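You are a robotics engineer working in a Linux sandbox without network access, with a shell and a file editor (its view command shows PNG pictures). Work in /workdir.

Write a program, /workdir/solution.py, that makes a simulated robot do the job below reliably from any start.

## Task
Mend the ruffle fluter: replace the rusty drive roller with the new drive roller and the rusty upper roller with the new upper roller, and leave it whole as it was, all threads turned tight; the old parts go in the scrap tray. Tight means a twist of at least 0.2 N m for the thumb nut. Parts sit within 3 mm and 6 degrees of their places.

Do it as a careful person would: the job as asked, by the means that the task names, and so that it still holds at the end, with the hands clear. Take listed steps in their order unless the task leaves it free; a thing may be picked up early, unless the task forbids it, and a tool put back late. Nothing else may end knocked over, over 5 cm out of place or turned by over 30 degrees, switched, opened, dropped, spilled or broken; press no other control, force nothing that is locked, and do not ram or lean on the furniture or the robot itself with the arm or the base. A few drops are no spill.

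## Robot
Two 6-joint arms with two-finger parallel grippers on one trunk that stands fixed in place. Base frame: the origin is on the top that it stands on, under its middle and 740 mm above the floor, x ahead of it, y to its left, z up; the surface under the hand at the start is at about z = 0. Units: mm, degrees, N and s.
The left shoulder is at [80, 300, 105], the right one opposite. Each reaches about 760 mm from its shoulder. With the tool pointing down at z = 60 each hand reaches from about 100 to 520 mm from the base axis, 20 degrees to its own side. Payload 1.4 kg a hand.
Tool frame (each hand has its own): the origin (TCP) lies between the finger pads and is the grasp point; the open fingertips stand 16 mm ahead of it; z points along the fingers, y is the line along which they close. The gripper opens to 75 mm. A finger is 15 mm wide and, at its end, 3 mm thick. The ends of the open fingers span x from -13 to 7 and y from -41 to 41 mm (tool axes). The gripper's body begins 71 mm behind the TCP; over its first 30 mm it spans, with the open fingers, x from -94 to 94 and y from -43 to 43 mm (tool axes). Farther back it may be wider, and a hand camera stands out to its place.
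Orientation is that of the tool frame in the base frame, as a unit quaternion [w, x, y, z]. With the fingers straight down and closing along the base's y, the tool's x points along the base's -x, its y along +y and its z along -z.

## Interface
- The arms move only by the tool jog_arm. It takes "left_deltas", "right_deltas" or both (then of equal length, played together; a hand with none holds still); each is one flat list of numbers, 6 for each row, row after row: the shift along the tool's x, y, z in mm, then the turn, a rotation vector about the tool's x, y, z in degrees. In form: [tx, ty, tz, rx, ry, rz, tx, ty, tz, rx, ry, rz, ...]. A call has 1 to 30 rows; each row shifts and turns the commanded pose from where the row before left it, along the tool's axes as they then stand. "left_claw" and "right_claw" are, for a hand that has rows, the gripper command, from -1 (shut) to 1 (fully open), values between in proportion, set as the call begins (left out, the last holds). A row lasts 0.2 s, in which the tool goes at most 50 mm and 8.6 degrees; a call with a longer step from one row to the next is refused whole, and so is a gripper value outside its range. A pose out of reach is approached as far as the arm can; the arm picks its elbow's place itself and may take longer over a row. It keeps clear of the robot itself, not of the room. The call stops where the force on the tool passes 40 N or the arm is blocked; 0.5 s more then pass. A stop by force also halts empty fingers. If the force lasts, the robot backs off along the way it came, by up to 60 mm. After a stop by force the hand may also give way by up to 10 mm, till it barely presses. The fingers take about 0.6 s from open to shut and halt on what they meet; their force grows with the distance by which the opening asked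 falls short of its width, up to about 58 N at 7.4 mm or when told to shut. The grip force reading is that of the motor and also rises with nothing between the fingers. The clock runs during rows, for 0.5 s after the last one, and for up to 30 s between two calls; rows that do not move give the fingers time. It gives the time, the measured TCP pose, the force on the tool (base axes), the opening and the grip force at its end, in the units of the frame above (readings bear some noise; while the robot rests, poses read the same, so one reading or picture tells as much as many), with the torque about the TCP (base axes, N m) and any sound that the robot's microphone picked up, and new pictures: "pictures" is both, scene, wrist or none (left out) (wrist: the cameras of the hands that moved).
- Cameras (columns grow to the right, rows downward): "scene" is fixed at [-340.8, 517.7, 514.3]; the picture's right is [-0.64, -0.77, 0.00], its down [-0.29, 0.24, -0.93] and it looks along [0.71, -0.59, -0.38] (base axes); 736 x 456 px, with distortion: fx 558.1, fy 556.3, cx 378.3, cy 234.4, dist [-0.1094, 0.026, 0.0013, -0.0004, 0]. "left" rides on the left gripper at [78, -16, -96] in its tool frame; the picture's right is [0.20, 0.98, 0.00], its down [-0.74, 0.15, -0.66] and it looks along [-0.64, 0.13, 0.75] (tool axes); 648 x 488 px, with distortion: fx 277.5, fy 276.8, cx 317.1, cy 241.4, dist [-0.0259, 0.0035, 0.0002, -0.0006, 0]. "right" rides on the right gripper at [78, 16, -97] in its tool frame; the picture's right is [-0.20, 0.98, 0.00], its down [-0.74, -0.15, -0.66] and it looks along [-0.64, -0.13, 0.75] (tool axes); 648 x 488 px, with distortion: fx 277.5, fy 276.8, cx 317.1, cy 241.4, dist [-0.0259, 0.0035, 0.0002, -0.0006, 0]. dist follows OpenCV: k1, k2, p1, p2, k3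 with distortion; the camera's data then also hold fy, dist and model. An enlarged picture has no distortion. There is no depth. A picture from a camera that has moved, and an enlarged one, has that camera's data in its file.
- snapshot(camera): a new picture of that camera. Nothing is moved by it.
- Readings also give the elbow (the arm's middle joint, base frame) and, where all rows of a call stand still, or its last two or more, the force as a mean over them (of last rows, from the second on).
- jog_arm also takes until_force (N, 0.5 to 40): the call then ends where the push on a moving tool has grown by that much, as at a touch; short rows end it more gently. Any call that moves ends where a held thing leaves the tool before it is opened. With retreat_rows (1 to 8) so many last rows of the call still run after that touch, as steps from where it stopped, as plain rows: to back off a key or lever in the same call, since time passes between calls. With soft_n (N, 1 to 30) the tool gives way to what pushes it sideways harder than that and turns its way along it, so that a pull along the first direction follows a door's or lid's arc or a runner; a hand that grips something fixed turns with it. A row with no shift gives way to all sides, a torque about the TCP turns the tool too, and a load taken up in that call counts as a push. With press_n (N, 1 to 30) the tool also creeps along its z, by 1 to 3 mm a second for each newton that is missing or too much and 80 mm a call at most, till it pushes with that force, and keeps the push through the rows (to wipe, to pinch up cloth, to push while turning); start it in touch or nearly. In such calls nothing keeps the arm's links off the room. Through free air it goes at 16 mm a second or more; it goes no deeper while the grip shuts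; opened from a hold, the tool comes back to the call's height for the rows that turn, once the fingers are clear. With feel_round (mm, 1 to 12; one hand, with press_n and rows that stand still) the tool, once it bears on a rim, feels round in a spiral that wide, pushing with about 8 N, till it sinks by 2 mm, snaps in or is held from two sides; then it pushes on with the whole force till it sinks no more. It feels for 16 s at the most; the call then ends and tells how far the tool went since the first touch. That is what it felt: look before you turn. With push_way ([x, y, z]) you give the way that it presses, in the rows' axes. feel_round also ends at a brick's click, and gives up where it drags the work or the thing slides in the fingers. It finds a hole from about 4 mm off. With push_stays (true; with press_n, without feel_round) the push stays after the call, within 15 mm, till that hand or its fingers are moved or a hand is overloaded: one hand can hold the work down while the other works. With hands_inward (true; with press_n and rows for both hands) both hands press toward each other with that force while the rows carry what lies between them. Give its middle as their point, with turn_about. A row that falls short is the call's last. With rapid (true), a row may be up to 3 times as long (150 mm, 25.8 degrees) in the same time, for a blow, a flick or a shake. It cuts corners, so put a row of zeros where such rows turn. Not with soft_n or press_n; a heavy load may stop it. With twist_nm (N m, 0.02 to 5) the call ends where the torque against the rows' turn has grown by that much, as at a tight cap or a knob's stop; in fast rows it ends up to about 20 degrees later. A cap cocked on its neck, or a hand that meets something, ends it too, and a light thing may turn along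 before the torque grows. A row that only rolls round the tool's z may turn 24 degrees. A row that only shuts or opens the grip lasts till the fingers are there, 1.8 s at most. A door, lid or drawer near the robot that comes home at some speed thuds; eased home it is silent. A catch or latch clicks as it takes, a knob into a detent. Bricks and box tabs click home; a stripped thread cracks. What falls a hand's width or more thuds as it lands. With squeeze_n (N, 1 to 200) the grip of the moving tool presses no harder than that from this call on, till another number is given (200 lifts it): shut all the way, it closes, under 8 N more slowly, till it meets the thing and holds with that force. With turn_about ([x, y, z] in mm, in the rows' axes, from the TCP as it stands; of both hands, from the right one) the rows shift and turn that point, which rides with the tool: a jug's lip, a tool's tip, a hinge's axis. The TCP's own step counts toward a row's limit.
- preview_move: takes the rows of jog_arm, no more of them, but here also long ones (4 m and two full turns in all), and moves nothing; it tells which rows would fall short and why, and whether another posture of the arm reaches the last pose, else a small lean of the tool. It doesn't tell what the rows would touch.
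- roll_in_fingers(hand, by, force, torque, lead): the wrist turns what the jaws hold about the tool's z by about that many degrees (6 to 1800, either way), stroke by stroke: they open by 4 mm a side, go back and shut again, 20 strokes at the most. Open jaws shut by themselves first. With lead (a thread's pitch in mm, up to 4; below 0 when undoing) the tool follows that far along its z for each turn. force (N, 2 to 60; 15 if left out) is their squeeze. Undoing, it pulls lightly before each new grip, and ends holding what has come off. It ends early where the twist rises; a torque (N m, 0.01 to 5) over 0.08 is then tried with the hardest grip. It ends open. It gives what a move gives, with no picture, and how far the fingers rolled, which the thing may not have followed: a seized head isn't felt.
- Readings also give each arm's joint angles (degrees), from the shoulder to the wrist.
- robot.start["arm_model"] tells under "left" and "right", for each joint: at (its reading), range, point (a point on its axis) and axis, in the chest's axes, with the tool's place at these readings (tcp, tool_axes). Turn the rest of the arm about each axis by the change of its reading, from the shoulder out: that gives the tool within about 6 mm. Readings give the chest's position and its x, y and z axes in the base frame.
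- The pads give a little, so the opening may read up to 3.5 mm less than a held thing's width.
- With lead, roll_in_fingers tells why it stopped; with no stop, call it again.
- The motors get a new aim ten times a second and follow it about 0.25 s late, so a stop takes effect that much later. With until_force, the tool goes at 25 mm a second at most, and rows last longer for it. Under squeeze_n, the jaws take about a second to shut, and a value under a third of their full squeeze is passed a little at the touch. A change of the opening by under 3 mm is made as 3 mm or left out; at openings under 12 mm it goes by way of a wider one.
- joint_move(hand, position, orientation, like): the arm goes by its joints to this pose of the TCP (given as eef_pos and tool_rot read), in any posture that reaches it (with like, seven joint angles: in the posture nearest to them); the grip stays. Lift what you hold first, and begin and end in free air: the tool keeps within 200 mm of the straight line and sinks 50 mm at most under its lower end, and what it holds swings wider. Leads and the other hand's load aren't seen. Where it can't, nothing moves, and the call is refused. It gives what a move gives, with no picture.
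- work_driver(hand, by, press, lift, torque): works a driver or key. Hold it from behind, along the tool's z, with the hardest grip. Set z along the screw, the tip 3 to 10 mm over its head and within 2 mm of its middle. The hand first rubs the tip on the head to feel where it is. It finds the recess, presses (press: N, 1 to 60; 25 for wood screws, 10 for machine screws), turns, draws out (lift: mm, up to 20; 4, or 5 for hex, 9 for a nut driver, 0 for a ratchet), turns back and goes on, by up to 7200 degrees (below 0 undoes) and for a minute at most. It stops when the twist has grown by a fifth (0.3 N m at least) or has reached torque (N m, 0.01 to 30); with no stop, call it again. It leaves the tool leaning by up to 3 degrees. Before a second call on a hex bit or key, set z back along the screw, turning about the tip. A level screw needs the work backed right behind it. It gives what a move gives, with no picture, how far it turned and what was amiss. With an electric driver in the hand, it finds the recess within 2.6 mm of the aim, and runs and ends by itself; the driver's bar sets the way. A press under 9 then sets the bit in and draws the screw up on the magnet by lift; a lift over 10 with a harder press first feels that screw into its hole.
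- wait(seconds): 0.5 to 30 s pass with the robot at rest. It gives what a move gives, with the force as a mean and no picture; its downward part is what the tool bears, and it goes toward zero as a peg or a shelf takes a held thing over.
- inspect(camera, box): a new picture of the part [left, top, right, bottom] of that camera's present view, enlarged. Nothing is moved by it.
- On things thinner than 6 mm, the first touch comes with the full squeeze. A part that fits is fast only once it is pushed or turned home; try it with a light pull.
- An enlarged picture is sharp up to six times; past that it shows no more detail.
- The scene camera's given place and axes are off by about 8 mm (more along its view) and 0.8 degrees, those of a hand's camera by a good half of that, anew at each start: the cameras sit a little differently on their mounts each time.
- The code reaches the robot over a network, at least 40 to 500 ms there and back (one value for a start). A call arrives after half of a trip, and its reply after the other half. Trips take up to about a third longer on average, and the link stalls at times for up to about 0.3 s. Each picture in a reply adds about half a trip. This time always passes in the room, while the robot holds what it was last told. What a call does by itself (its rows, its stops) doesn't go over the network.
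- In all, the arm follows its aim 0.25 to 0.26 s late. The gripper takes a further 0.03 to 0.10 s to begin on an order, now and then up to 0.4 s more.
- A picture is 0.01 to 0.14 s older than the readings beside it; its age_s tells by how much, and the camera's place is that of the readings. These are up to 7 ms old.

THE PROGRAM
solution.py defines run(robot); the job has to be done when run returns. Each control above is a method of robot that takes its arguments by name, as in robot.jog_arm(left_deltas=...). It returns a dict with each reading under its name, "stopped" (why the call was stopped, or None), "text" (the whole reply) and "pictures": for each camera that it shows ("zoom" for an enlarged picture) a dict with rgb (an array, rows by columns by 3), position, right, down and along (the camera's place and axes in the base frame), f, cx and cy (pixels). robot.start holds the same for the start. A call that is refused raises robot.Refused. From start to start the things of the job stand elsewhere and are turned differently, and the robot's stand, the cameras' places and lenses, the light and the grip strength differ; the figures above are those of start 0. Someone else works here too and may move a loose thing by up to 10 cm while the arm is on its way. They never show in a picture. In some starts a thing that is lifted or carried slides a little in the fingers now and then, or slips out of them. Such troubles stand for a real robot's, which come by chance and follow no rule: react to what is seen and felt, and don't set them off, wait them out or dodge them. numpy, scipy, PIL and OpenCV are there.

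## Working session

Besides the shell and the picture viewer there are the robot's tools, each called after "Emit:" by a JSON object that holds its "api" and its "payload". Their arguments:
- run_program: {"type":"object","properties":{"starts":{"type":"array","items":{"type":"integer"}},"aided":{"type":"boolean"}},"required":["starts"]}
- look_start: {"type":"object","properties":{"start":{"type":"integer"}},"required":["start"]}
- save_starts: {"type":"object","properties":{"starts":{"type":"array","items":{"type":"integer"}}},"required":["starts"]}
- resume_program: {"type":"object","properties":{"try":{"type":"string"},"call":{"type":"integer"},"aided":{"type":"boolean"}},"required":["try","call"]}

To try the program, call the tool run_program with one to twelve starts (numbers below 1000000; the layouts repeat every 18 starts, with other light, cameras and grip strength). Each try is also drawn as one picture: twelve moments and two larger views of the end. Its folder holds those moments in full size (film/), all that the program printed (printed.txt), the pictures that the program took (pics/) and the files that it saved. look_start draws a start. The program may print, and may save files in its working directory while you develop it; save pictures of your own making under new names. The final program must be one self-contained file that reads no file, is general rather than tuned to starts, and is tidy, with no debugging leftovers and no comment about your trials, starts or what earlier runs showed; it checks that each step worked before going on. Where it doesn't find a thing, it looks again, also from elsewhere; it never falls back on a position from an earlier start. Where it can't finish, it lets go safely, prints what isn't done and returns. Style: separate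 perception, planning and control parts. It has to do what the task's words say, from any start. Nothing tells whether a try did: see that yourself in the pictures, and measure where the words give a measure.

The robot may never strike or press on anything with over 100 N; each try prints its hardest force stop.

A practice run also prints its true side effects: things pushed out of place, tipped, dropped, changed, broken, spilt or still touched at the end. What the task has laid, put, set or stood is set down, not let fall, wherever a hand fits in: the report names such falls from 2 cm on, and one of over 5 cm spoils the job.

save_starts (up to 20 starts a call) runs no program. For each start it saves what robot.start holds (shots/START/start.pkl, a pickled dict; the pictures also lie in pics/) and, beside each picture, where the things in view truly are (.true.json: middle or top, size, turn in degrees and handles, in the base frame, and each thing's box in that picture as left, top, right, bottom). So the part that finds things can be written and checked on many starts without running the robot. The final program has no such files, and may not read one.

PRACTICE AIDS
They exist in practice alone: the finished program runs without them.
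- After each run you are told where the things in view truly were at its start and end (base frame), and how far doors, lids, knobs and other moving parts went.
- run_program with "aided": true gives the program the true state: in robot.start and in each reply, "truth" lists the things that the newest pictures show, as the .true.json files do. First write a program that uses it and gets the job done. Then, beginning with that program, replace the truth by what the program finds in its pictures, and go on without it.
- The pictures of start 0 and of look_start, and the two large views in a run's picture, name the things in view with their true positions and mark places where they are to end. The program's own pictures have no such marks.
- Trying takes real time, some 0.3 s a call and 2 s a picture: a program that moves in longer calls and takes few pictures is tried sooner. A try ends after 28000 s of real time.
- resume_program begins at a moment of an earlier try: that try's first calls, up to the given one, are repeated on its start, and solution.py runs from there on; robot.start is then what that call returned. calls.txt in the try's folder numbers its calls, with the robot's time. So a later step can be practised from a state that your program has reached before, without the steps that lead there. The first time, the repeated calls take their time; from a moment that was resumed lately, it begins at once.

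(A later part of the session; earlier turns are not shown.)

View /workdir/pics/m0.png

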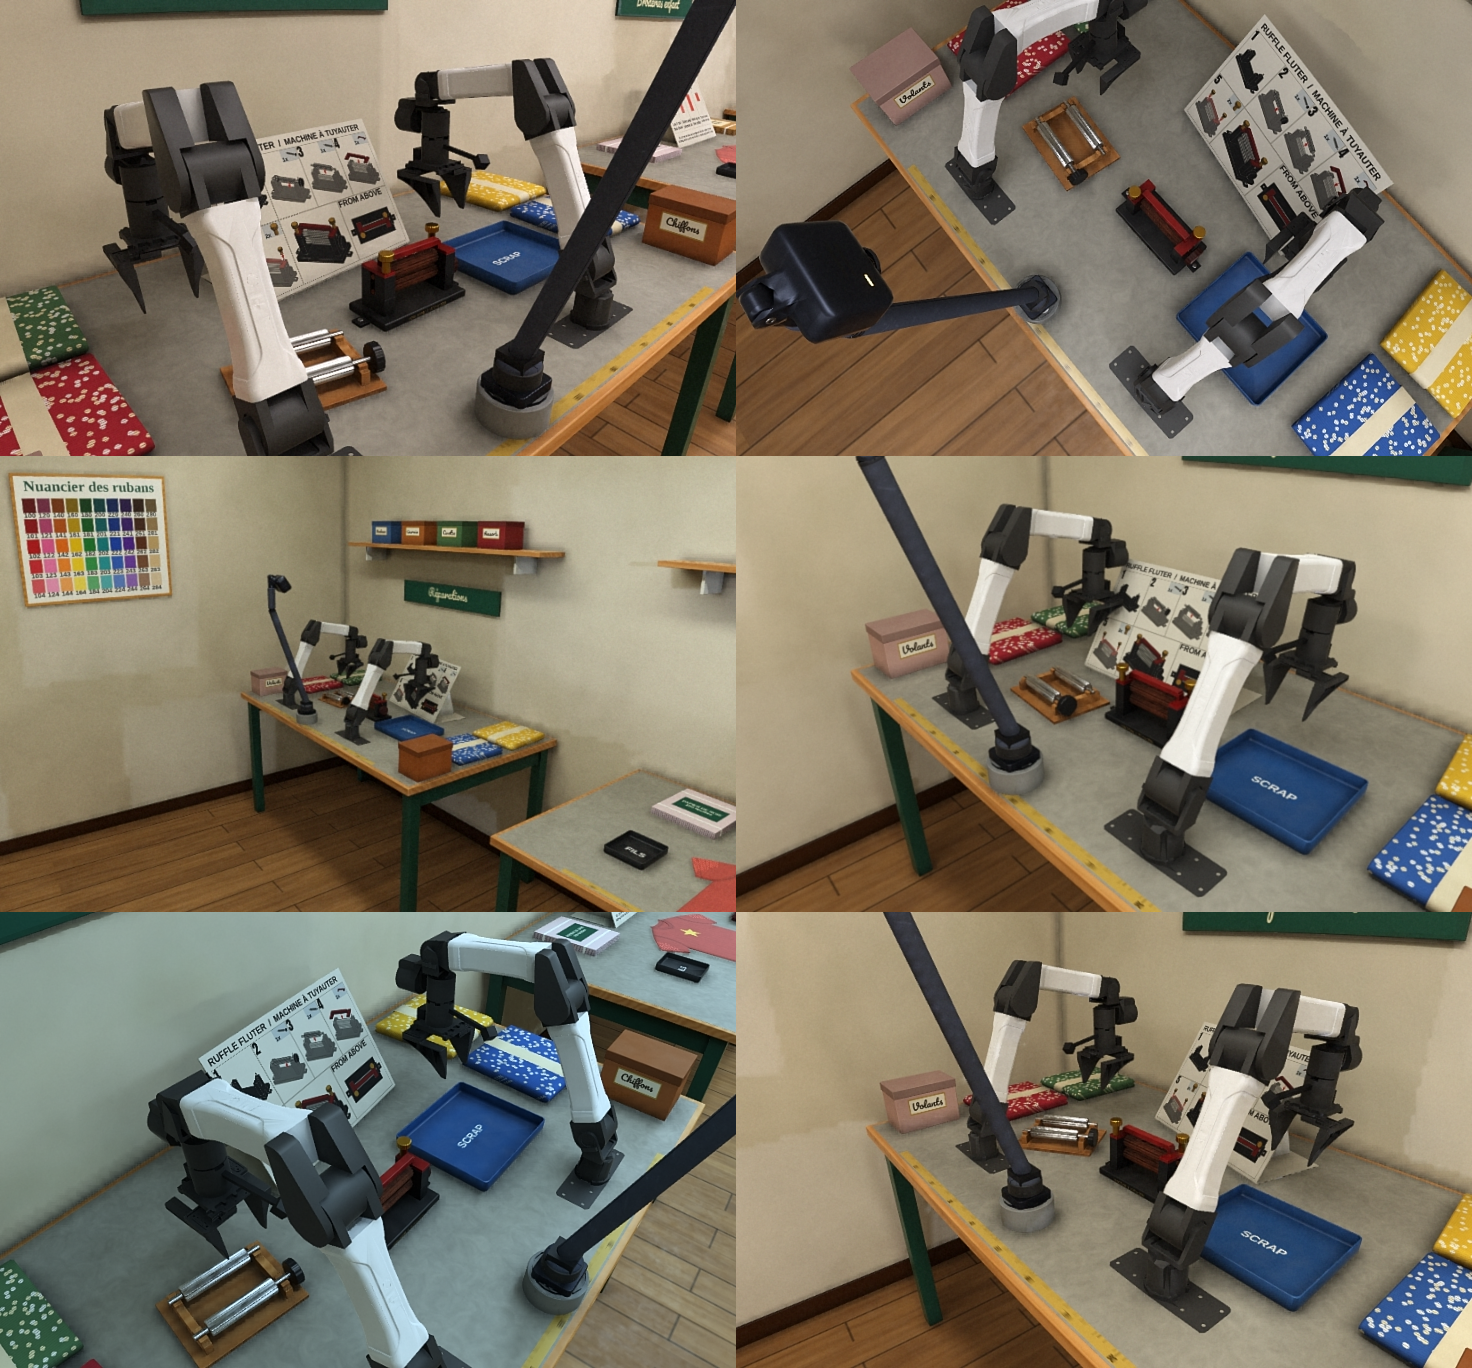

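View /workdir/pics/m2.png

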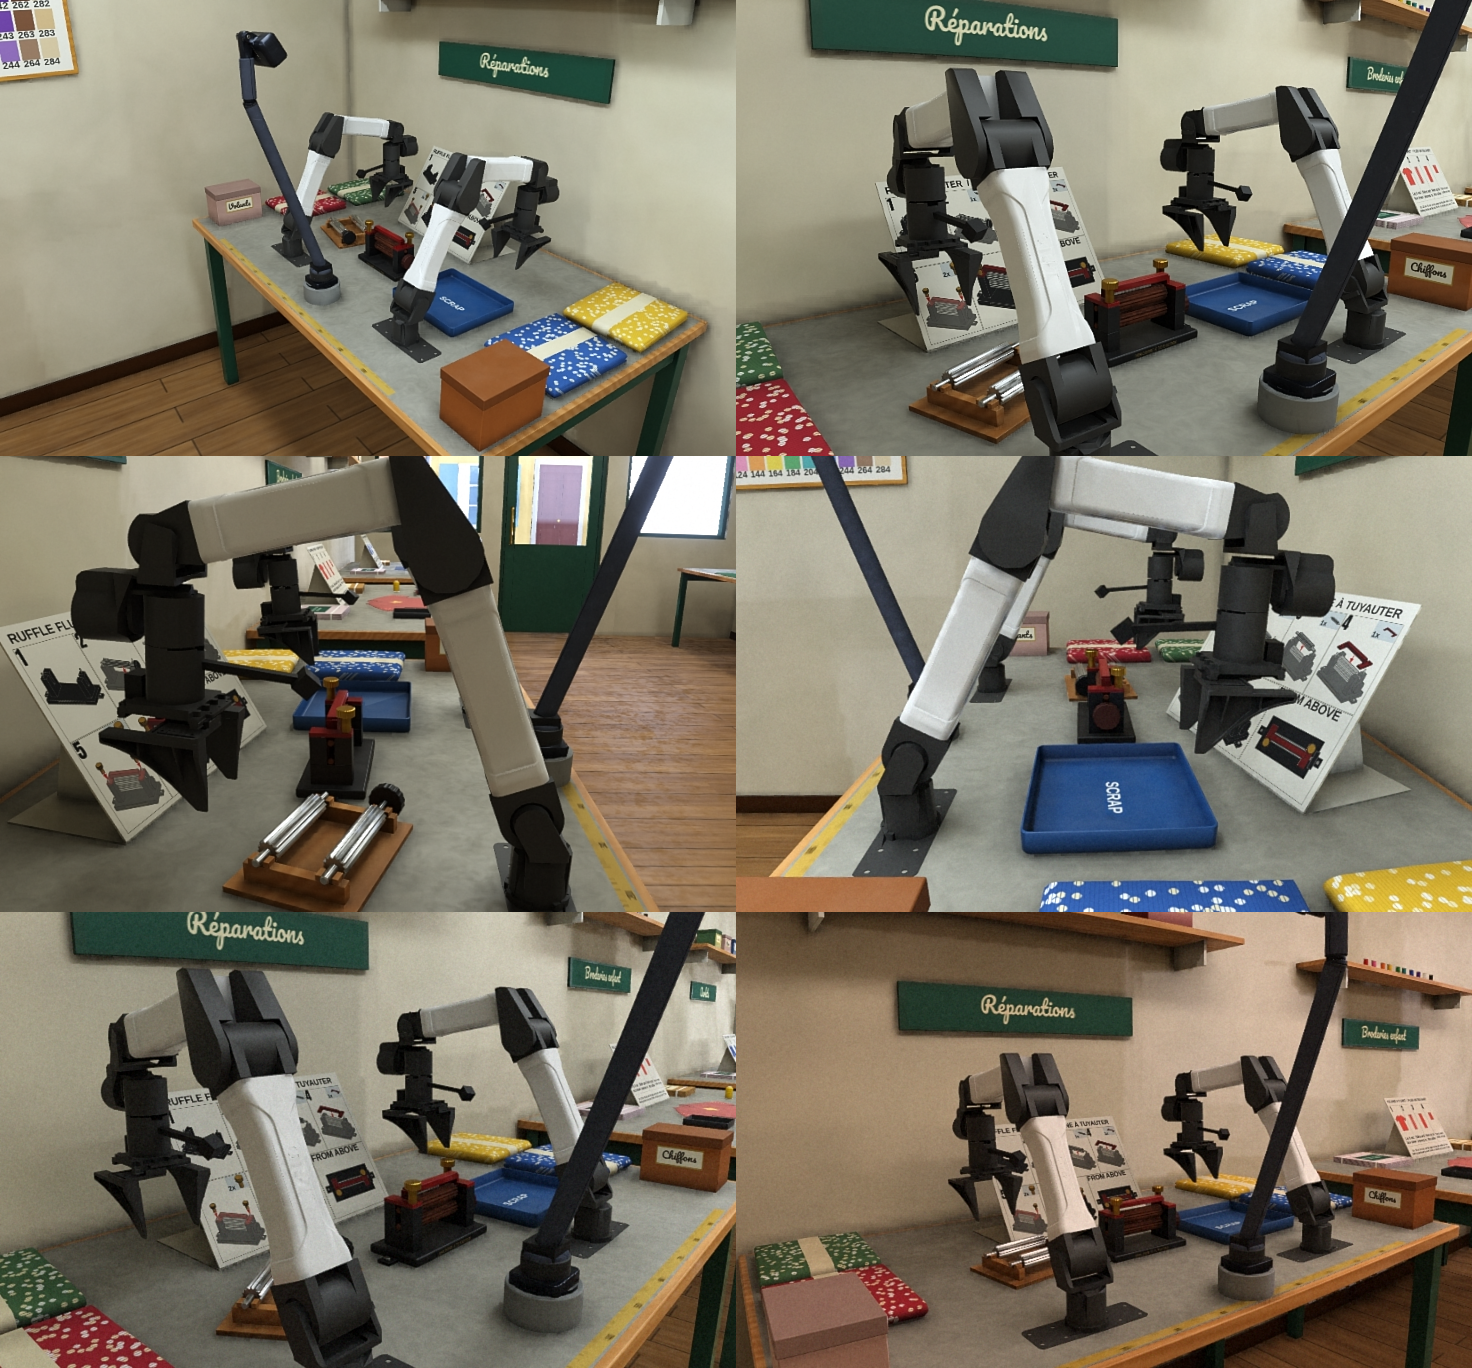

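```bash
mkdir -p /workdir/dev; cd /workdir/dev; cat > base.py <<'E'
import numpy as np, cv2, pickle, time
from scipy.spatial.transform import Rotation as Rot
def rv(v): return Rot.from_rotvec(np.radians(np.asarray(v,float))).as_matrix()
def rvec(R): return np.degrees(Rot.from_matrix(R).as_rotvec())
def quatR(q): return Rot.from_quat([q[1],q[2],q[3],q[0]]).as_matrix()
def T_(R,p):
    T=np.eye(4);T[:3,:3]=R;T[:3,3]=p;return T
def inv(T):
    return T_(T[:3,:3].T,-T[:3,:3].T@T[:3,3])
DOWN=np.diag([-1.,1,-1])
class Kin:
    def __init__(s,start,hand):
        m=start['arm_model'][hand]; k=[0,1,3,4,5,6]
        c=np.array(start['chest position'])
        s.q0=np.array(m['at'])[k]; s.rng=np.array(m['range'])[k]
        s.pt=np.array(m['point'])[k]+c; s.ax=np.array(m['axis'])[k]
        s.ax/=np.linalg.norm(s.ax,axis=1)[:,None]
        R=Rot.from_matrix(np.array(m['tool_axes']).T).as_matrix()
        s.T0=T_(R,np.array(m['tcp'])+c)
    def fk(s,q,jac=False):
        T=np.eye(4);A=[];P=[]
        for i in range(6):
            A.append(T[:3,:3]@s.ax[i]);P.append(T[:3,:3]@s.pt[i]+T[:3,3])
            R=cv2.Rodrigues(s.ax[i]*np.radians(q[i]-s.q0[i]))[0]
            T=T@T_(R,s.pt[i]-R@s.pt[i])
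        T=T@s.T0
        if not jac: return T
        A=np.array(A);P=np.array(P)
        return T,np.vstack([np.cross(A,T[:3,3]-P).T,A.T]),P,A
    def ik(s,T,q=None):
        q=s.q0.copy() if q is None else np.array(q,float)
        for _ in range(40):
            F,J,_,_=s.fk(q,True)
            e=np.r_[T[:3,3]-F[:3,3],cv2.Rodrigues(T[:3,:3]@F[:3,:3].T)[0].ravel()]
            if np.abs(e[:3]).max()<.02 and np.abs(e[3:]).max()<1e-4: return q
            d=np.degrees(np.linalg.lstsq(J,e,rcond=None)[0])
            q=q+d*min(1,25/np.abs(d).max())
        return None
    def margin(s,q): return -99 if q is None else float(np.minimum(q-s.rng[:,0],s.rng[:,1]-q).min())
def pose(p,yaw=0,tilt=0,toward=0):
    """tool down, turned by yaw about z, then leaning so that the fingers point toward azimuth 'toward'"""
    a=np.radians(toward)
    return T_(rv(np.array([np.sin(a),-np.cos(a),0])*tilt)@rv([0,0,yaw])@DOWN,p)
E
cat > reach.py <<'E'
from base import *
st=pickle.load(open('../shots/0/start.pkl','rb'))
K={h:Kin(st,h) for h in('left','right')}
def mintilt(h,p,yaw=0):
    b=K[h].pt[0]; az=np.degrees(np.arctan2(p[1]-b[1],p[0]-b[0]))
    for t in np.arange(-20,60,1.):
        q=K[h].ik(pose(p,az,t,az))
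        if q is not None and q[3]<87.5: return t
for fx in(260,310):
  for fy in(-100,-50,0,50):
    o=f'{fx},{fy}: '
    for n,d,zs in(('nutL',(-21,74),(125,140,160)),('nutR',(21,-74),(125,140,160)),('mid',(0,0),(108,150))):
        for h in K: o+=f'{n}/{h[0]} {[int(mintilt(h,[fx+d[0],fy+d[1],z])) for z in zs]} '
    print(o)
E
python3 reach.py
```

```text
260,-100: nutL/l [-1, 2, 5] nutL/r [-6, -3, 1] nutR/l [24, 26, 29] nutR/r [-12, -9, -4] mid/l [7, 13] mid/r [-14, -4] 
260,-50: nutL/l [-6, -3, 1] nutL/r [-1, 2, 5] nutR/l [15, 17, 20] nutR/r [-10, -7, -2] mid/l [1, 7] mid/r [-10, -1] 
260,0: nutL/l [-10, -6, -2] nutL/r [5, 7, 10] nutR/l [8, 10, 13] nutR/r [-7, -4, 0] mid/l [-5, 2] mid/r [-5, 2] 
260,50: nutL/l [-13, -9, -4] nutL/r [12, 14, 17] nutR/l [2, 4, 8] nutR/r [-3, 0, 4] mid/l [-10, -1] mid/r [1, 7] 
310,-100: nutL/l [3, 5, 8] nutL/r [-2, 0, 4] nutR/l [29, 31, 33] nutR/r [-9, -5, -1] mid/l [11, 17] mid/r [-10, -1] 
310,-50: nutL/l [-2, 0, 4] nutL/r [2, 5, 8] nutR/l [20, 22, 24] nutR/r [-6, -3, 1] mid/l [4, 11] mid/r [-6, 2] 
310,0: nutL/l [-6, -3, 1] nutL/r [8, 10, 13] nutR/l [12, 14, 17] nutR/r [-3, 0, 3] mid/l [-1, 6] mid/r [-1, 6] 
310,50: nutL/l [-10, -6, -2] nutL/r [15, 18, 20] nutR/l [6, 8, 11] nutR/r [1, 4, 7] mid/l [-6, 2] mid/r [5, 11] 
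```

```bash
cd /workdir/dev; cat > arm0.py <<'E'
class Arm:
    def __init__(s,robot,hand):
        s.r=robot;s.h=hand;s.kin=Kin(robot.start,hand) if 'arm_model' in robot.start else None
        s.note(robot.start); s.cmd=s.T.copy()
    def note(s,o):
        s.o=o;s.T=T_(quatR(o[s.h+'_tool_rot']),o[s.h+'_eef_pos']);s.q=np.array(o[s.h+'_joint angles'])[[0,1,3,4,5,6]]
        return o
    def rows(s,A,B,mm=25,deg=6):
        d=B[:3,3]-A[:3,3]; w=rvec(B[:3,:3]@A[:3,:3].T)
        n=int(max(1,np.ceil(np.linalg.norm(d)/mm),np.ceil(np.linalg.norm(w)/deg)))
        out=[];P=A
        for i in range(1,n+1):
            Q=T_(rv(w*i/n)@A[:3,:3],A[:3,3]+d*i/n); D=inv(P)@Q
            out.append(np.r_[D[:3,3],rvec(D[:3,:3])]);P=Q
        return out
    def jog(s,rows,claw=None,**kw):
        a={s.h+'_deltas':[float(x) for r in rows for x in r]}
        if claw is not None:a[s.h+'_claw']=claw
        return s.note(s.r.jog_arm(**a,**kw))
    def go(s,T,claw=None,mm=25,deg=6,**kw):
        rows=s.rows(s.cmd,T,mm,deg)
        while rows:
            o=s.jog(rows[:30],claw,**kw);rows=rows[30:]
        s.cmd=T.copy()
        print(s.h,'t',o['time_s'],'cmd',T[:3,3].round(1),'err',(s.T[:3,3]-T[:3,3]).round(1),rvec(s.T[:3,:3]@T[:3,:3].T).round(1),'q',s.q,'F',o[s.h+'_contact_force'],o['stopped'])
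        return o
E
cat > e1.py <<'E'
def run(robot):
    L=Arm(robot,'left');R=Arm(robot,'right')
    log=[]
    def snap(A):
        o=robot.snapshot(camera=A.h);log.append((A.h,A.o,o));return o
    o=L.go(pose([260,260,170],0,5,0));print(o['text'])
    o=snap(L);print(o['text'],o.keys())
    L.go(pose([230,200,170],-50,0,0));snap(L)
    L.go(pose([240,120,200],-50,15,-50));snap(L)
    L.go(pose([280,60,200],-50,15,-50));snap(L)
    L.go(pose([280,60,220],-10,35,-20));snap(L)
    o=robot.inspect(camera='left',box=[150,0,500,260]);print(o['text'],{k:v for k,v in o['pictures']['zoom'].items() if k!='rgb'},o['pictures']['zoom']['rgb'].shape)
    L.go(pose([260,260,170],0,5,0))
    R.go(pose([240,-250,170],50,0,0));snap(R)
    R.go(pose([280,-160,200],50,15,50));snap(R)
    R.go(pose([310,-110,200],50,20,50));snap(R)
    R.go(pose([310,-110,200],0,20,50));snap(R)
    R.go(pose([300,-120,220],0,45,10));snap(R)
    pickle.dump(log,open('log.pkl','wb'))
    import os;print(os.getcwd(),os.path.exists('/workdir/dev/base.py'))
E
cat base.py arm0.py e1.py > ../solution.py
```

```text
(no output)
```

Emit:
{"api": "run_program", "payload": {"starts": [3], "aided": true}}

```text
start 3: the program ran to its end; ended at 22 s after 22 calls; force stops 0; side effects: none; picture: runs/003_start3/film.png
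truly, at the start (base frame, mm): new drive roller middle [210.0, 189.0, 35.0], turned 174.0 degrees; new upper roller middle [290.0, 191.0, 35.0], turned 174.0 degrees; fluter yoke middle [310.0, -50.0, 101.0], turned -90.0 degrees; thumb nut middle [289.0, 24.0, 112.0], turned -90.0 degrees; thumb nut middle [331.0, -124.0, 112.0], turned -90.0 degrees; rusty drive roller middle [310.0, -60.0, 52.0], turned 179.0 degrees; rusty upper roller middle [310.0, -50.0, 80.0], turned -177.0 degrees; scrap tray top [310.0, -340.0, 4.0], turned -90.0 degrees; scrap tray middle [310.0, -340.0, 15.0], turned -90.0 degrees; roller cradle middle [250.0, 195.0, 19.0], turned -96.0 degrees; leaflet middle [507.0, 78.0, 133.0], turned -89.0 degrees; fabric remnant middle [345.0, 560.0, 15.0], turned -88.0 degrees; fabric remnant middle [625.0, 560.0, 15.0], turned -91.0 degrees; fabric remnant middle [345.0, -660.0, 15.0], turned -93.0 degrees; fabric remnant middle [625.0, -660.0, 15.0], turned -87.0 degrees
truly, at the end (base frame, mm): new drive roller middle [210.0, 189.0, 35.0], turned 174.0 degrees; new upper roller middle [290.0, 191.0, 35.0], turned 174.0 degrees; fluter yoke middle [310.0, -50.0, 101.0], turned -90.0 degrees; thumb nut middle [289.0, 24.0, 112.0], turned -90.0 degrees; thumb nut middle [331.0, -124.0, 112.0], turned -90.0 degrees; rusty drive roller middle [310.0, -60.0, 52.0], turned 179.0 degrees; rusty upper roller middle [310.0, -50.0, 80.0], turned -177.0 degrees; scrap tray top [310.0, -340.0, 4.0], turned -90.0 degrees; roller cradle middle [250.0, 195.0, 19.0], turned -96.0 degrees; scrap tray middle [310.0, -340.0, 15.0], turned -90.0 degrees; leaflet middle [507.0, 78.0, 133.0], turned -89.0 degrees; fabric remnant middle [345.0, 560.0, 15.0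], turned -88.0 degrees; notions box middle [80.0, 622.0, 60.0], turned 0.0 degrees
one
time_s: 2.0
left_eef_pos: [264.1, 259.0, 168.7]
left_tool_rot: [0.045, 0.003, 0.999, -0.005]
left_contact_force: [5.7, -0.2, 2.8]
left_ft_torque: [-0.07, -0.04, -0.09]
left_opening: 75.0
left_gripper_force: 0.0
left_joint angles: [9.6, -8.3, 0.0, 101.6, 81.5, 90.2, 9.2]
left_elbow: [42.1, 303.0, 366.0]
right_eef_pos: [399.6, -293.4, 120.4]
right_tool_rot: [-0.007, 0.0, 1.0, 0.008]
right_contact_force: [-0.5, -0.6, -0.6]
right_ft_torque: [0.03, 0.03, -0.03]
right_opening: 75.0
right_gripper_force: 0.1
right_joint angles: [0.6, 25.9, 0.0, 73.9, 81.0, 89.1, 0.6]
right_elbow: [195.0, -298.8, 343.1]
left joints allow a turn about the tool's z of: [140.0, -110.0]
chest position: [0.0, 0.0, 104.8]
chest axes: [[1.0, 0.0, 0.0], [0.0, 1.0, 0.0], [0.0, 0.0, 1.0]]
taken dict_keys(['stopped', 'text', 'taken', 'truth', 'pictures'])
left t 4.5 cmd [230. 200. 170.] err [ 0.2  0.6 -1.6] [-0.3 -0.1  0.7] q [ 33.6  -6.7 101.   85.5  89.8 -15.7] F [-2.1, 2.3, -3.2] None
left t 6.0 cmd [240. 120. 200.] err [-1.3  5.5 -1.2] [0.8 0.2 0.2] q [44.6 -6.  92.5 79.4 89.1 -5.1] F [-2.0, 3.0, -3.1] None
left t 7.3 cmd [280.  60. 200.] err [-0.1  0.9 -0.3] [-0.5 -0.1 -0.1] q [47.3  9.4 76.5 78.7 89.1 -2.7] F [-3.7, 5.9, -3.9] None
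left t 9.6 cmd [280.  60. 220.] err [-0.2 -0.4 -2.2] [ 0.6  0.8 -0.3] q [ 51.8  -5.4  91.6  64.  107.3  36.8] F [2.5, -3.7, 4.4] None
1.80 times; it has an f, cx and cy of its own {'position': array([160.7,  71.9, 255.3]), 'right': array([ 0.0358,  0.9789, -0.2014]), 'down': array([0.2951, 0.1821, 0.9379]), 'along': array([ 0.9548, -0.093 , -0.2824]), 'f': 500.0, 'cx': 308.4, 'cy': 451.2, 'age_s': 0.042} (488, 648, 3)
left t 12.3 cmd [260. 260. 170.] err [3.5 0.7 3.9] [ 0.3 -1.5  0.1] q [ 10.   -9.4 101.3  81.8  91.5  10.1] F [-0.7, -1.9, 1.3] None
right t 14.7 cmd [ 240. -250.  170.] err [ 3.1  2.1 -0.3] [ 0.6 -0.2 -1. ] q [ 21.6  -9.1 102.7  86.   89.5 -27.4] F [4.4, 0.7, 2.9] None
right t 16.4 cmd [ 280. -160.  200.] err [-2.9 -6.4 -0.8] [-0.8  0.2  0.2] q [ 32.   -4.9  91.3  79.8  85.9 -17.8] F [-2.6, -2.7, -2.9] None
right t 17.7 cmd [ 310. -110.  200.] err [-2.9 -5.3 -1.6] [-0.8 -0.1 -0. ] q [ 36.4   1.9  85.5  73.6  86.  -13. ] F [-0.6, -1.8, -0.9] None
right t 20.2 cmd [ 310. -110.  200.] err [ 0.1  0.3 -1.8] [-0.6  0.2  0.2] q [29.8  2.  86.6 73.  83.7 30.6] F [4.5, 3.4, 4.6] None
right t 22.1 cmd [ 300. -120.  220.] err [-0.7 -0.7 -0.1] [-0.2  0.6  0.1] q [ 45.1 -19.  106.1  54.3 113.6  36.6] F [3.1, 0.4, 3.3] None
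/workdir/runs/003_start3 True
```

```bash
cd /workdir; ls runs/003_start3 runs/003_start3/pics; cat runs/003_start3/printed.txt | head -20; cat runs/003_start3/calls.txt | cut -c1-150 | head -8; cat > dev/mont.py <<'E'
import sys,glob
from PIL import Image,ImageDraw
def mont(fs,out,cols=2,w=648,h=488):
    W=Image.new('RGB',(w*cols,h*((len(fs)+cols-1)//cols)))
    for i,f in enumerate(fs):
        im=(Image.open(f) if isinstance(f,str) else Image.fromarray(f)).convert('RGB').resize((w,h),Image.LANCZOS)
        ImageDraw.Draw(im).text((3,3),f.split('/')[-1] if isinstance(f,str) else str(i),fill=(255,255,0))
        W.paste(im,((i%cols)*w,(i//cols)*h))
    W.save(out)
if __name__=='__main__':
    c=int(sys.argv[1]); w=int(sys.argv[2]); mont(sys.argv[3:],'/workdir/pics/m.png',c,w,w*488//648)
E
python3 dev/mont.py 3 648 $(ls runs/003_start3/pics/*.png | grep -v 000_)
```

```text
runs/003_start3:
calls.txt
film
film.png
log.pkl
pics
printed.txt
solution.py

runs/003_start3/pics:
000_left.json
000_left.png
000_right.json
000_right.png
000_scene.json
000_scene.png
002_left.json
002_left.png
004_left.json
004_left.png
007_left.json
007_left.png
009_left.json
009_left.png
011_left.json
011_left.png
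012_zoom.json
012_zoom.png
016_right.json
016_right.png
018_right.json
018_right.png
021_right.json
021_right.png
023_right.json
023_right.png
025_right.json
025_right.png
left t 2.0 cmd [260. 260. 170.] err [ 4.1 -1.  -1.3] [-0.6 -0.2 -0.4] q [  9.6  -8.3 101.6  81.5  90.2   9.2] F [5.7, -0.2, 2.8] None
time_s: 2.0
left_eef_pos: [264.1, 259.0, 168.7]
left_tool_rot: [0.045, 0.003, 0.999, -0.005]
left_contact_force: [5.7, -0.2, 2.8]
left_ft_torque: [-0.07, -0.04, -0.09]
left_opening: 75.0
left_gripper_force: 0.0
left_joint angles: [9.6, -8.3, 0.0, 101.6, 81.5, 90.2, 9.2]
left_elbow: [42.1, 303.0, 366.0]
right_eef_pos: [399.6, -293.4, 120.4]
right_tool_rot: [-0.007, 0.0, 1.0, 0.008]
right_contact_force: [-0.5, -0.6, -0.6]
right_ft_torque: [0.03, 0.03, -0.03]
right_opening: 75.0
right_gripper_force: 0.1
right_joint angles: [0.6, 25.9, 0.0, 73.9, 81.0, 89.1, 0.6]
right_elbow: [195.0, -298.8, 343.1]
left joints allow a turn about the tool's z of: [140.0, -110.0]
chest position: [0.0, 0.0, 104.8]
1 2.0 s jog_arm
2 2.1 s snapshot
3 4.5 s jog_arm
4 4.6 s snapshot
5 6.0 s jog_arm
6 6.1 s snapshot
7 7.3 s jog_arm
8 7.4 s snapshot
```

View /workdir/pics/m.png

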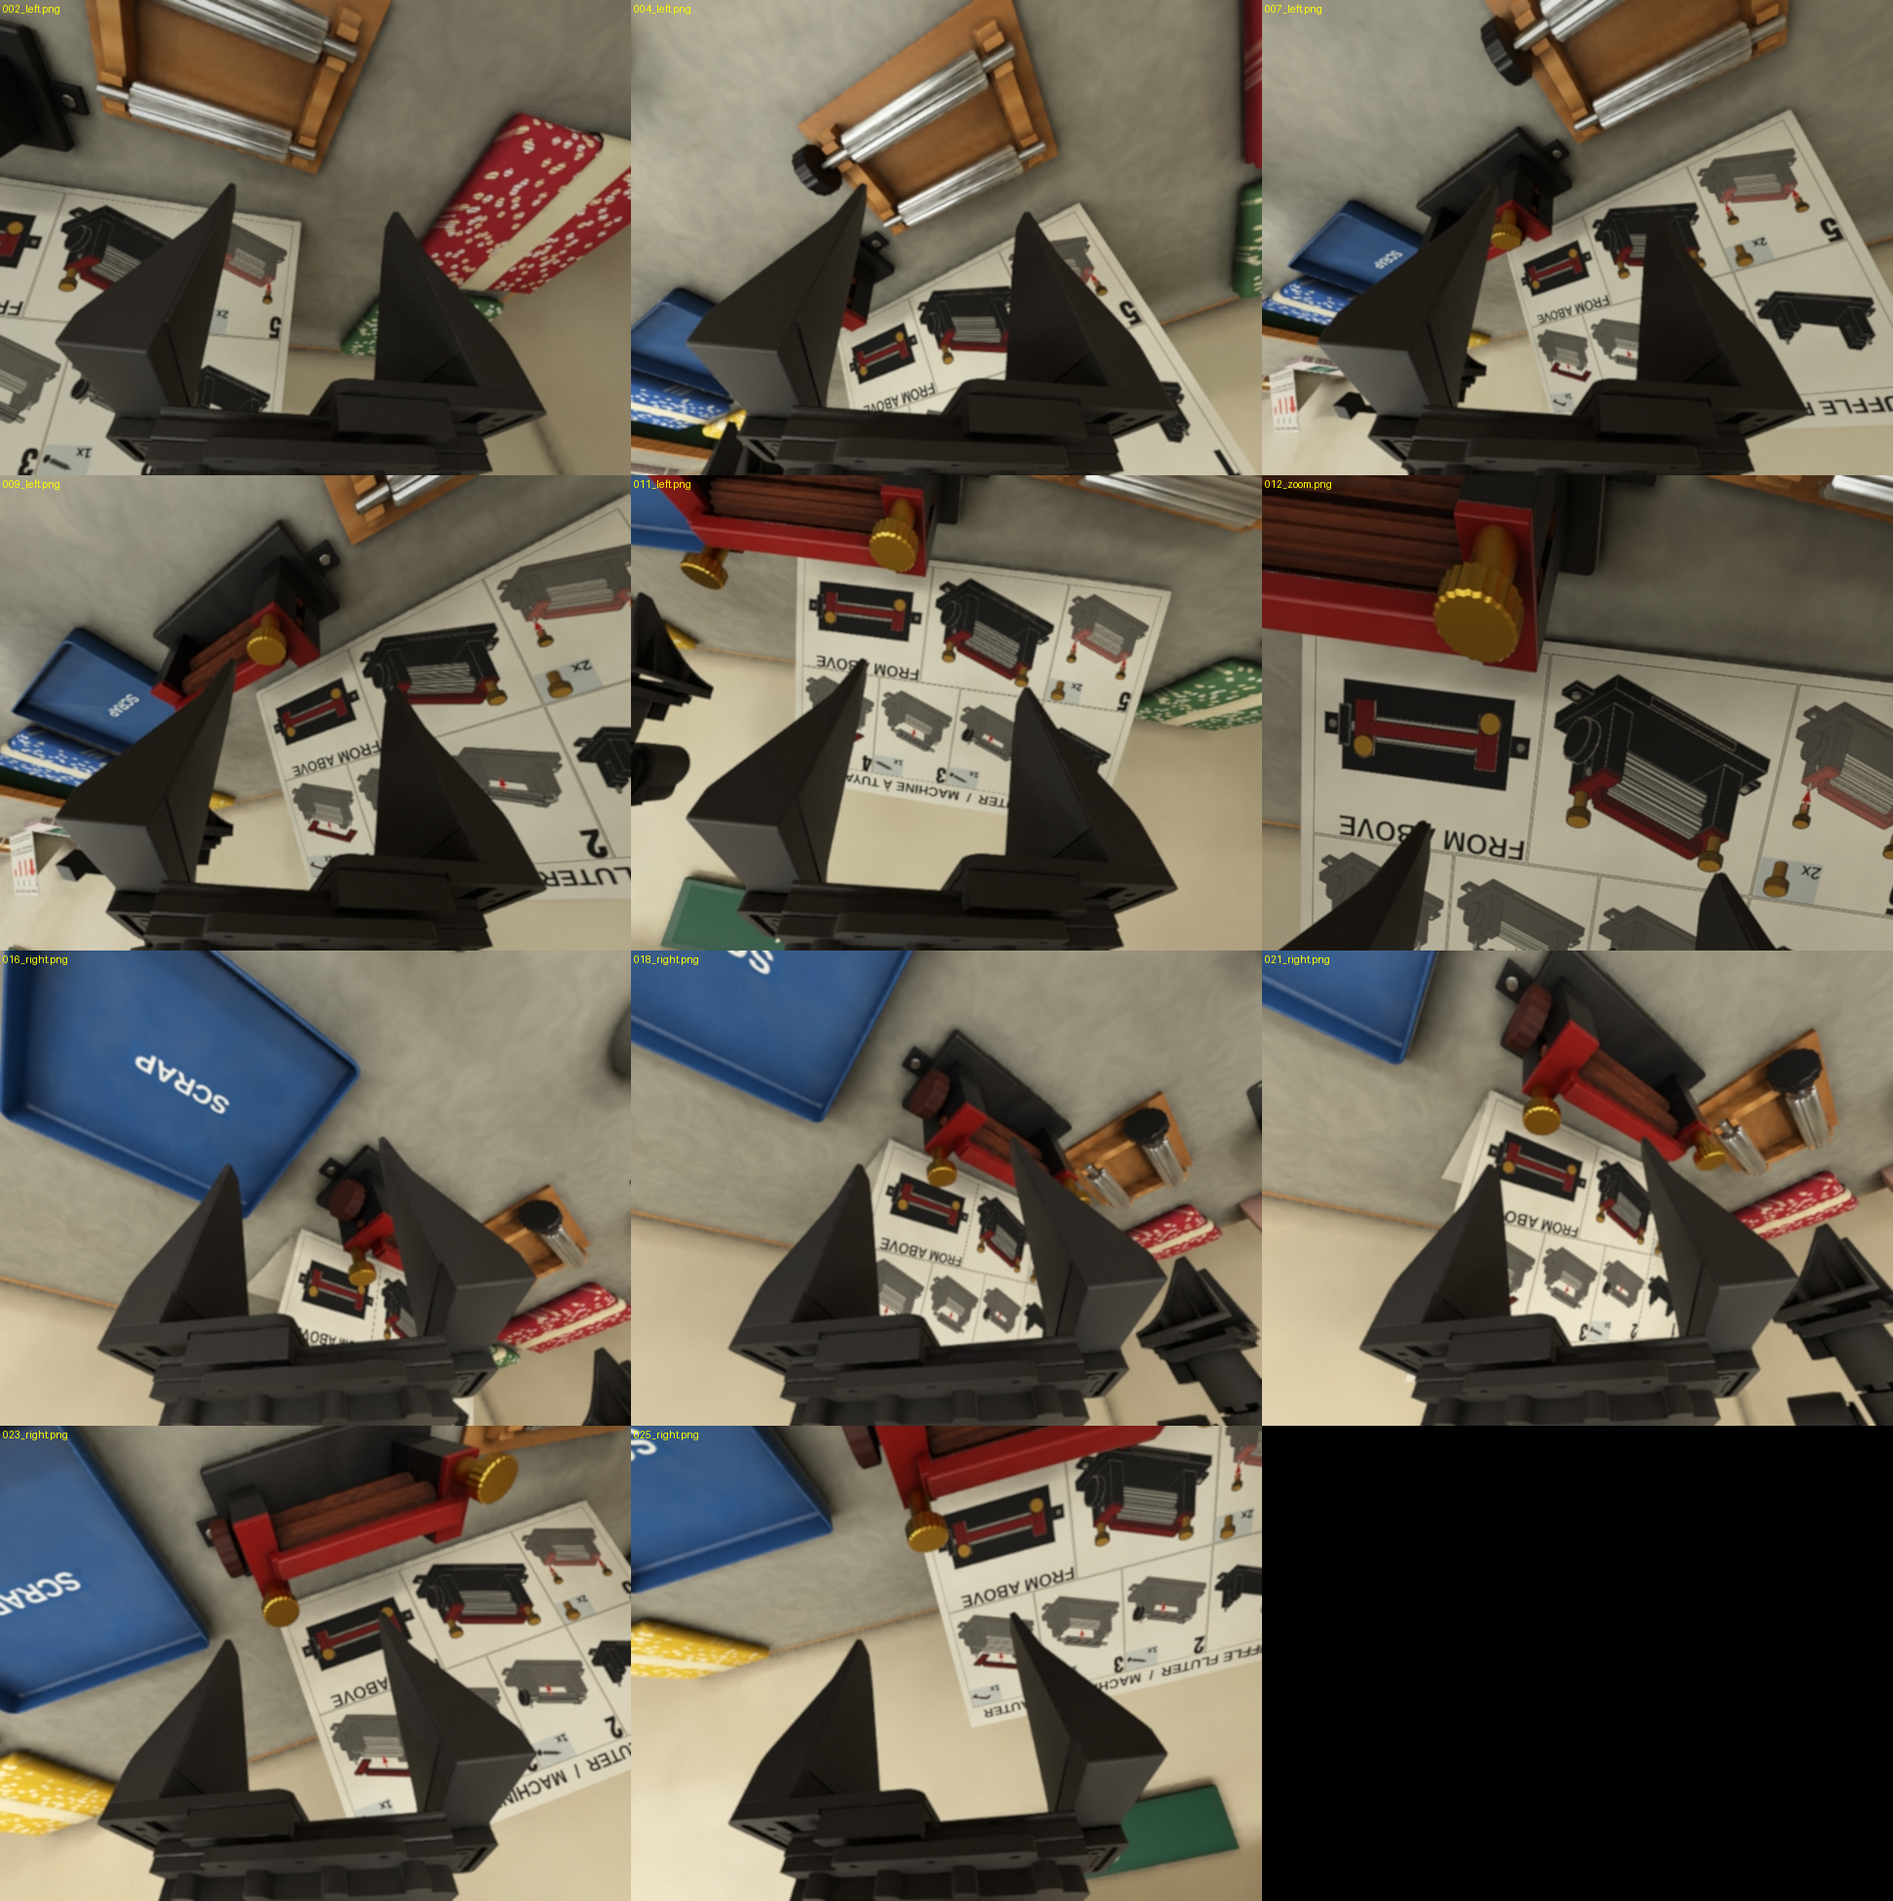

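```bash
cd /workdir/dev; cat > e2.py <<'E'
def boxat(pic,P,w):
    d=np.array(P)-pic['position'];z=d@pic['along'];u=pic['cx']+pic['f']*(d@pic['right'])/z;v=pic['cy']+pic['f']*(d@pic['down'])/z
    return [int(u-w/2),int(v-w*.3765),int(u+w/2),int(v+w*.3765)]
def run(robot):
    L=Arm(robot,'left');R=Arm(robot,'right')
    R.go(pose([300,-230,250],20,35,20))
    R.go(pose([310,-30,370],10,42,10))
    o=robot.snapshot(camera='right')
    R.go(pose([330,0,330],10,25,20))
    o=robot.snapshot(camera='right')
    for y in (0,110):
        for x in (150,300,450):
            robot.inspect(camera='right',box=[x,y,x+170,y+128])
E
cat base.py arm0.py e2.py > ../solution.py
```

```text
(no output)
```

Emit:
{"api": "run_program", "payload": {"starts": [11]}}

```text
start 11: the program ran to its end; ended at 11 s after 11 calls; force stops 0; side effects: none; picture: runs/004_start11/film.png
truly, at the start (base frame, mm): new drive roller middle [268.0, 269.0, 35.0], turned 173.0 degrees; new upper roller middle [349.0, 269.0, 35.0], turned 173.0 degrees; fluter yoke middle [310.0, 0.0, 101.0], turned -90.0 degrees; thumb nut middle [289.0, 74.0, 112.0], turned -90.0 degrees; thumb nut middle [331.0, -74.0, 112.0], turned -90.0 degrees; rusty drive roller middle [310.0, -10.0, 52.0], turned 179.0 degrees; rusty upper roller middle [310.0, 0.0, 80.0], turned -177.0 degrees; scrap tray top [310.0, -290.0, 4.0], turned -90.0 degrees; roller cradle middle [308.0, 274.0, 19.0], turned -97.0 degrees; scrap tray middle [310.0, -290.0, 15.0], turned -90.0 degrees; leaflet middle [623.0, -44.0, 133.0], turned -103.0 degrees; fabric remnant middle [345.0, 610.0, 15.0], turned -88.0 degrees; fabric remnant middle [345.0, -610.0, 15.0], turned -93.0 degrees; fabric remnant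 middle [625.0, -610.0, 15.0], turned -87.0 degrees; fabric remnant middle [625.0, 610.0, 15.0], turned -91.0 degrees
truly, at the end (base frame, mm): new drive roller middle [268.0, 269.0, 35.0], turned 173.0 degrees; new upper roller middle [349.0, 269.0, 35.0], turned 173.0 degrees; fluter yoke middle [310.0, 0.0, 101.0], turned -90.0 degrees; thumb nut middle [289.0, 74.0, 112.0], turned -90.0 degrees; thumb nut middle [331.0, -74.0, 112.0], turned -90.0 degrees; rusty drive roller middle [310.0, -10.0, 52.0], turned 179.0 degrees; rusty upper roller middle [310.0, 0.0, 80.0], turned -177.0 degrees; roller cradle middle [308.0, 274.0, 19.0], turned -97.0 degrees; fabric remnant middle [345.0, 610.0, 15.0], turned -88.0 degrees; scrap tray middle [310.0, -290.0, 15.0], turned -90.0 degrees; leaflet middle [623.0, -44.0, 133.0], turned -103.0 degrees; fabric remnant middle [625.0, 610.0, 15.0], turned -91.0 degrees
right t 2.2 cmd [ 300. -230.  250.] err [-0.9 -1.  -0.9] [ 0.1  0.5 -0.3] q [ 14.7 -20.6  96.   70.2  87.   -4. ] F [2.5, -1.5, 1.9] None
right t 4.7 cmd [310. -30. 370.] err [ -3.3 -59.6 -35.5] [-0.1  1.7  3.6] q [ 47.7   4.8  52.8  87.1 111.1  27.5] F [0.6, -1.2, -0.1] None
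right t 6.5 cmd [330.   0. 330.] err [-22.7 -89.1   0.8] [ -0.7 -15.3   1.9] q [ 47.4   5.4  52.7  87.5 110.6  27.6] F [-2.6, -1.5, -2.2] None
```

```bash
cd /workdir; python3 -c "
import sys;sys.path.insert(0,'dev')
from mont import *
import numpy as np
fs=sorted(glob.glob('runs/004_start11/pics/*.png'))[4:]
mont([np.array(Image.open(f).convert('RGB'))[::-1,::-1].copy() for f in fs[1:][::-1]],'pics/m.png',3,600,452)
print(fs)"
```

```text
['runs/004_start11/pics/006_right.png', 'runs/004_start11/pics/007_zoom.png', 'runs/004_start11/pics/008_zoom.png', 'runs/004_start11/pics/009_zoom.png', 'runs/004_start11/pics/010_zoom.png', 'runs/004_start11/pics/011_zoom.png', 'runs/004_start11/pics/012_zoom.png']
```

View /workdir/pics/m.png

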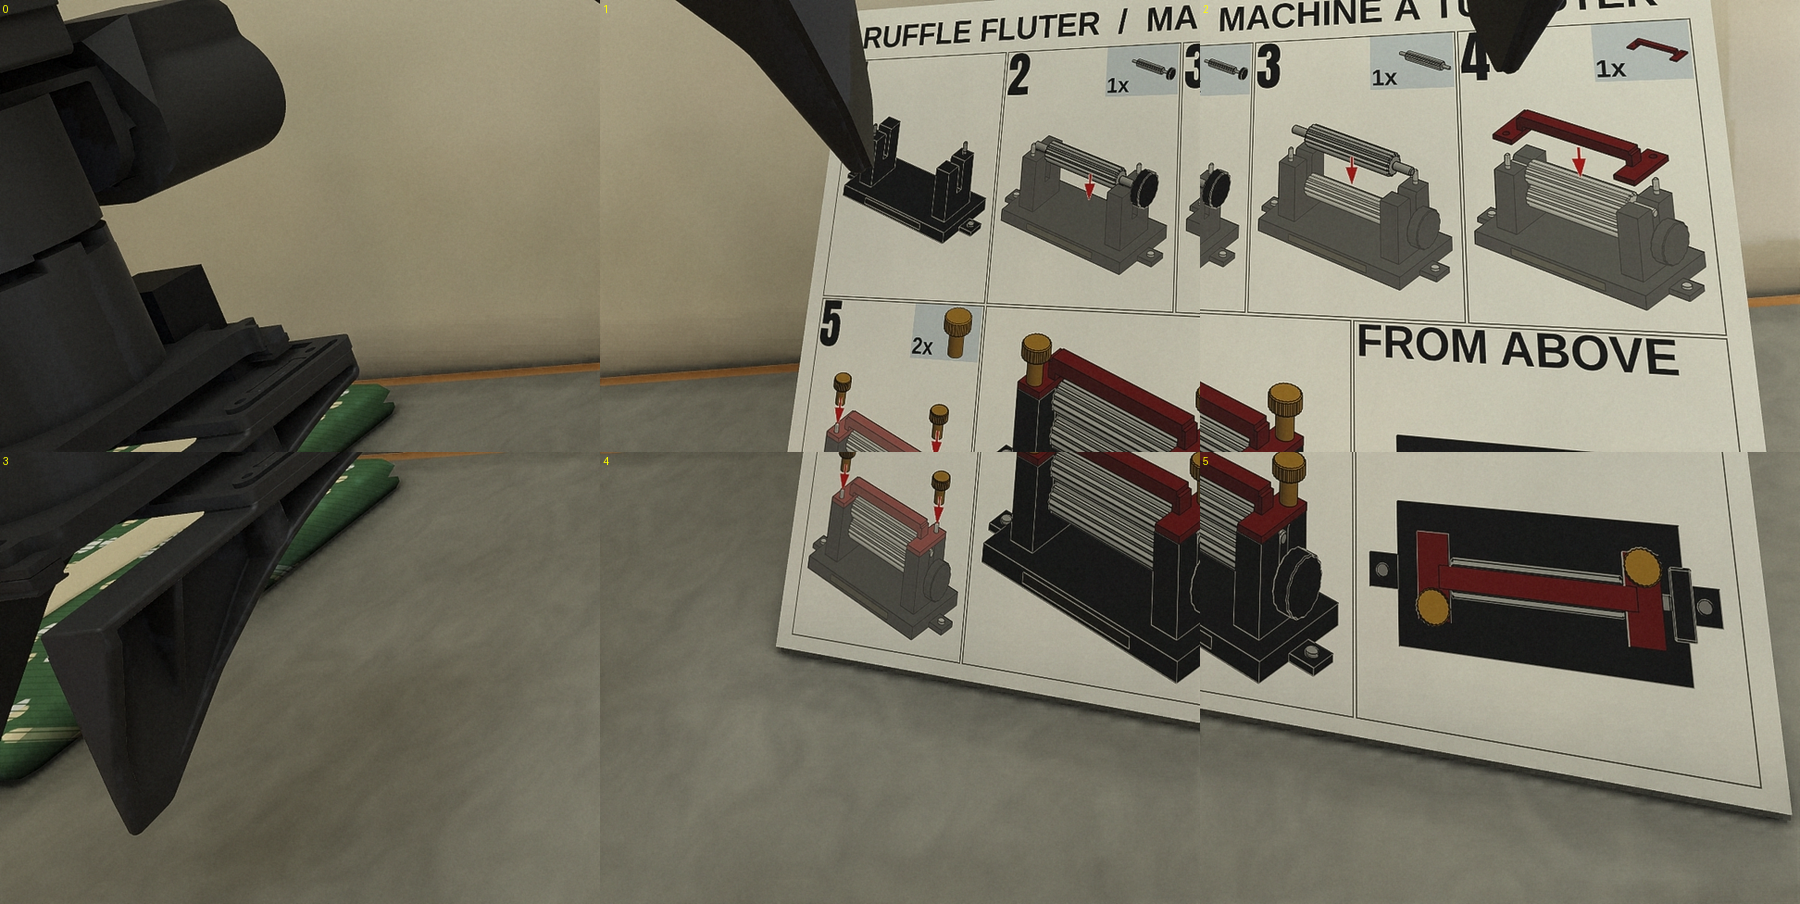

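```bash
cd /workdir/dev; cat > e3.py <<'E'
def run(robot):
    L=Arm(robot,'left');R=Arm(robot,'right')
    log=[]
    def snap(A,boxes=()):
        o=robot.snapshot(camera=A.h);zs=[robot.inspect(camera=A.h,box=b)['pictures']['zoom'] for b in boxes]
        log.append(dict(hand=A.h,read={k:v for k,v in A.o.items() if k not in('pictures','truth')},pic=o['pictures'][A.h],zooms=zs))
    def box(A,P,w):
        pic=robot.snapshot(camera=A.h)['pictures'][A.h]
        d=np.array(P)-pic['position'];z=d@pic['along'];u=pic['cx']+pic['f']*(d@pic['right'])/z;v=pic['cy']+pic['f']*(d@pic['down'])/z
        u=np.clip(u,w/2,648-w/2);v=np.clip(v,w*.3765,488-w*.3765)
        return [int(u-w/2),int(v-w*.3765),int(u+w/2),int(v+w*.3765)]
    L.go(pose([280,260,170],0,5,0))
    for p,yaw,t,az in [([310,300,130],0,0,0),([330,290,130],-60,0,0),([300,270,130],60,0,0)]:
        L.go(pose(p,yaw,t,az));snap(L,[box(L,[308,270,30],300)])
    L.go(pose([280,260,170],0,5,0))
    for p,yaw,t,az in [([300,80,180],0,10,-45),([330,20,190],0,18,-45),([310,20,190],-90,18,-45),([290,30,190],-150,18,-45)]:
        L.go(pose(p,yaw,t,az));snap(L,[box(L,[310,20,70],300)])
    L.go(pose([280,260,170],0,5,0))
    R.go(pose([280,-260,170],0,5,0))
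    for p,yaw,t,az in [([320,-80,180],0,12,45),([330,-20,190],0,18,45),([310,-20,190],90,18,45),([290,-30,190],150,18,45)]:
        R.go(pose(p,yaw,t,az));snap(R,[box(R,[310,-20,70],300)])
    pickle.dump(log,open('log.pkl','wb'))
E
cat base.py arm0.py e3.py > ../solution.py
```

```text
(no output)
```

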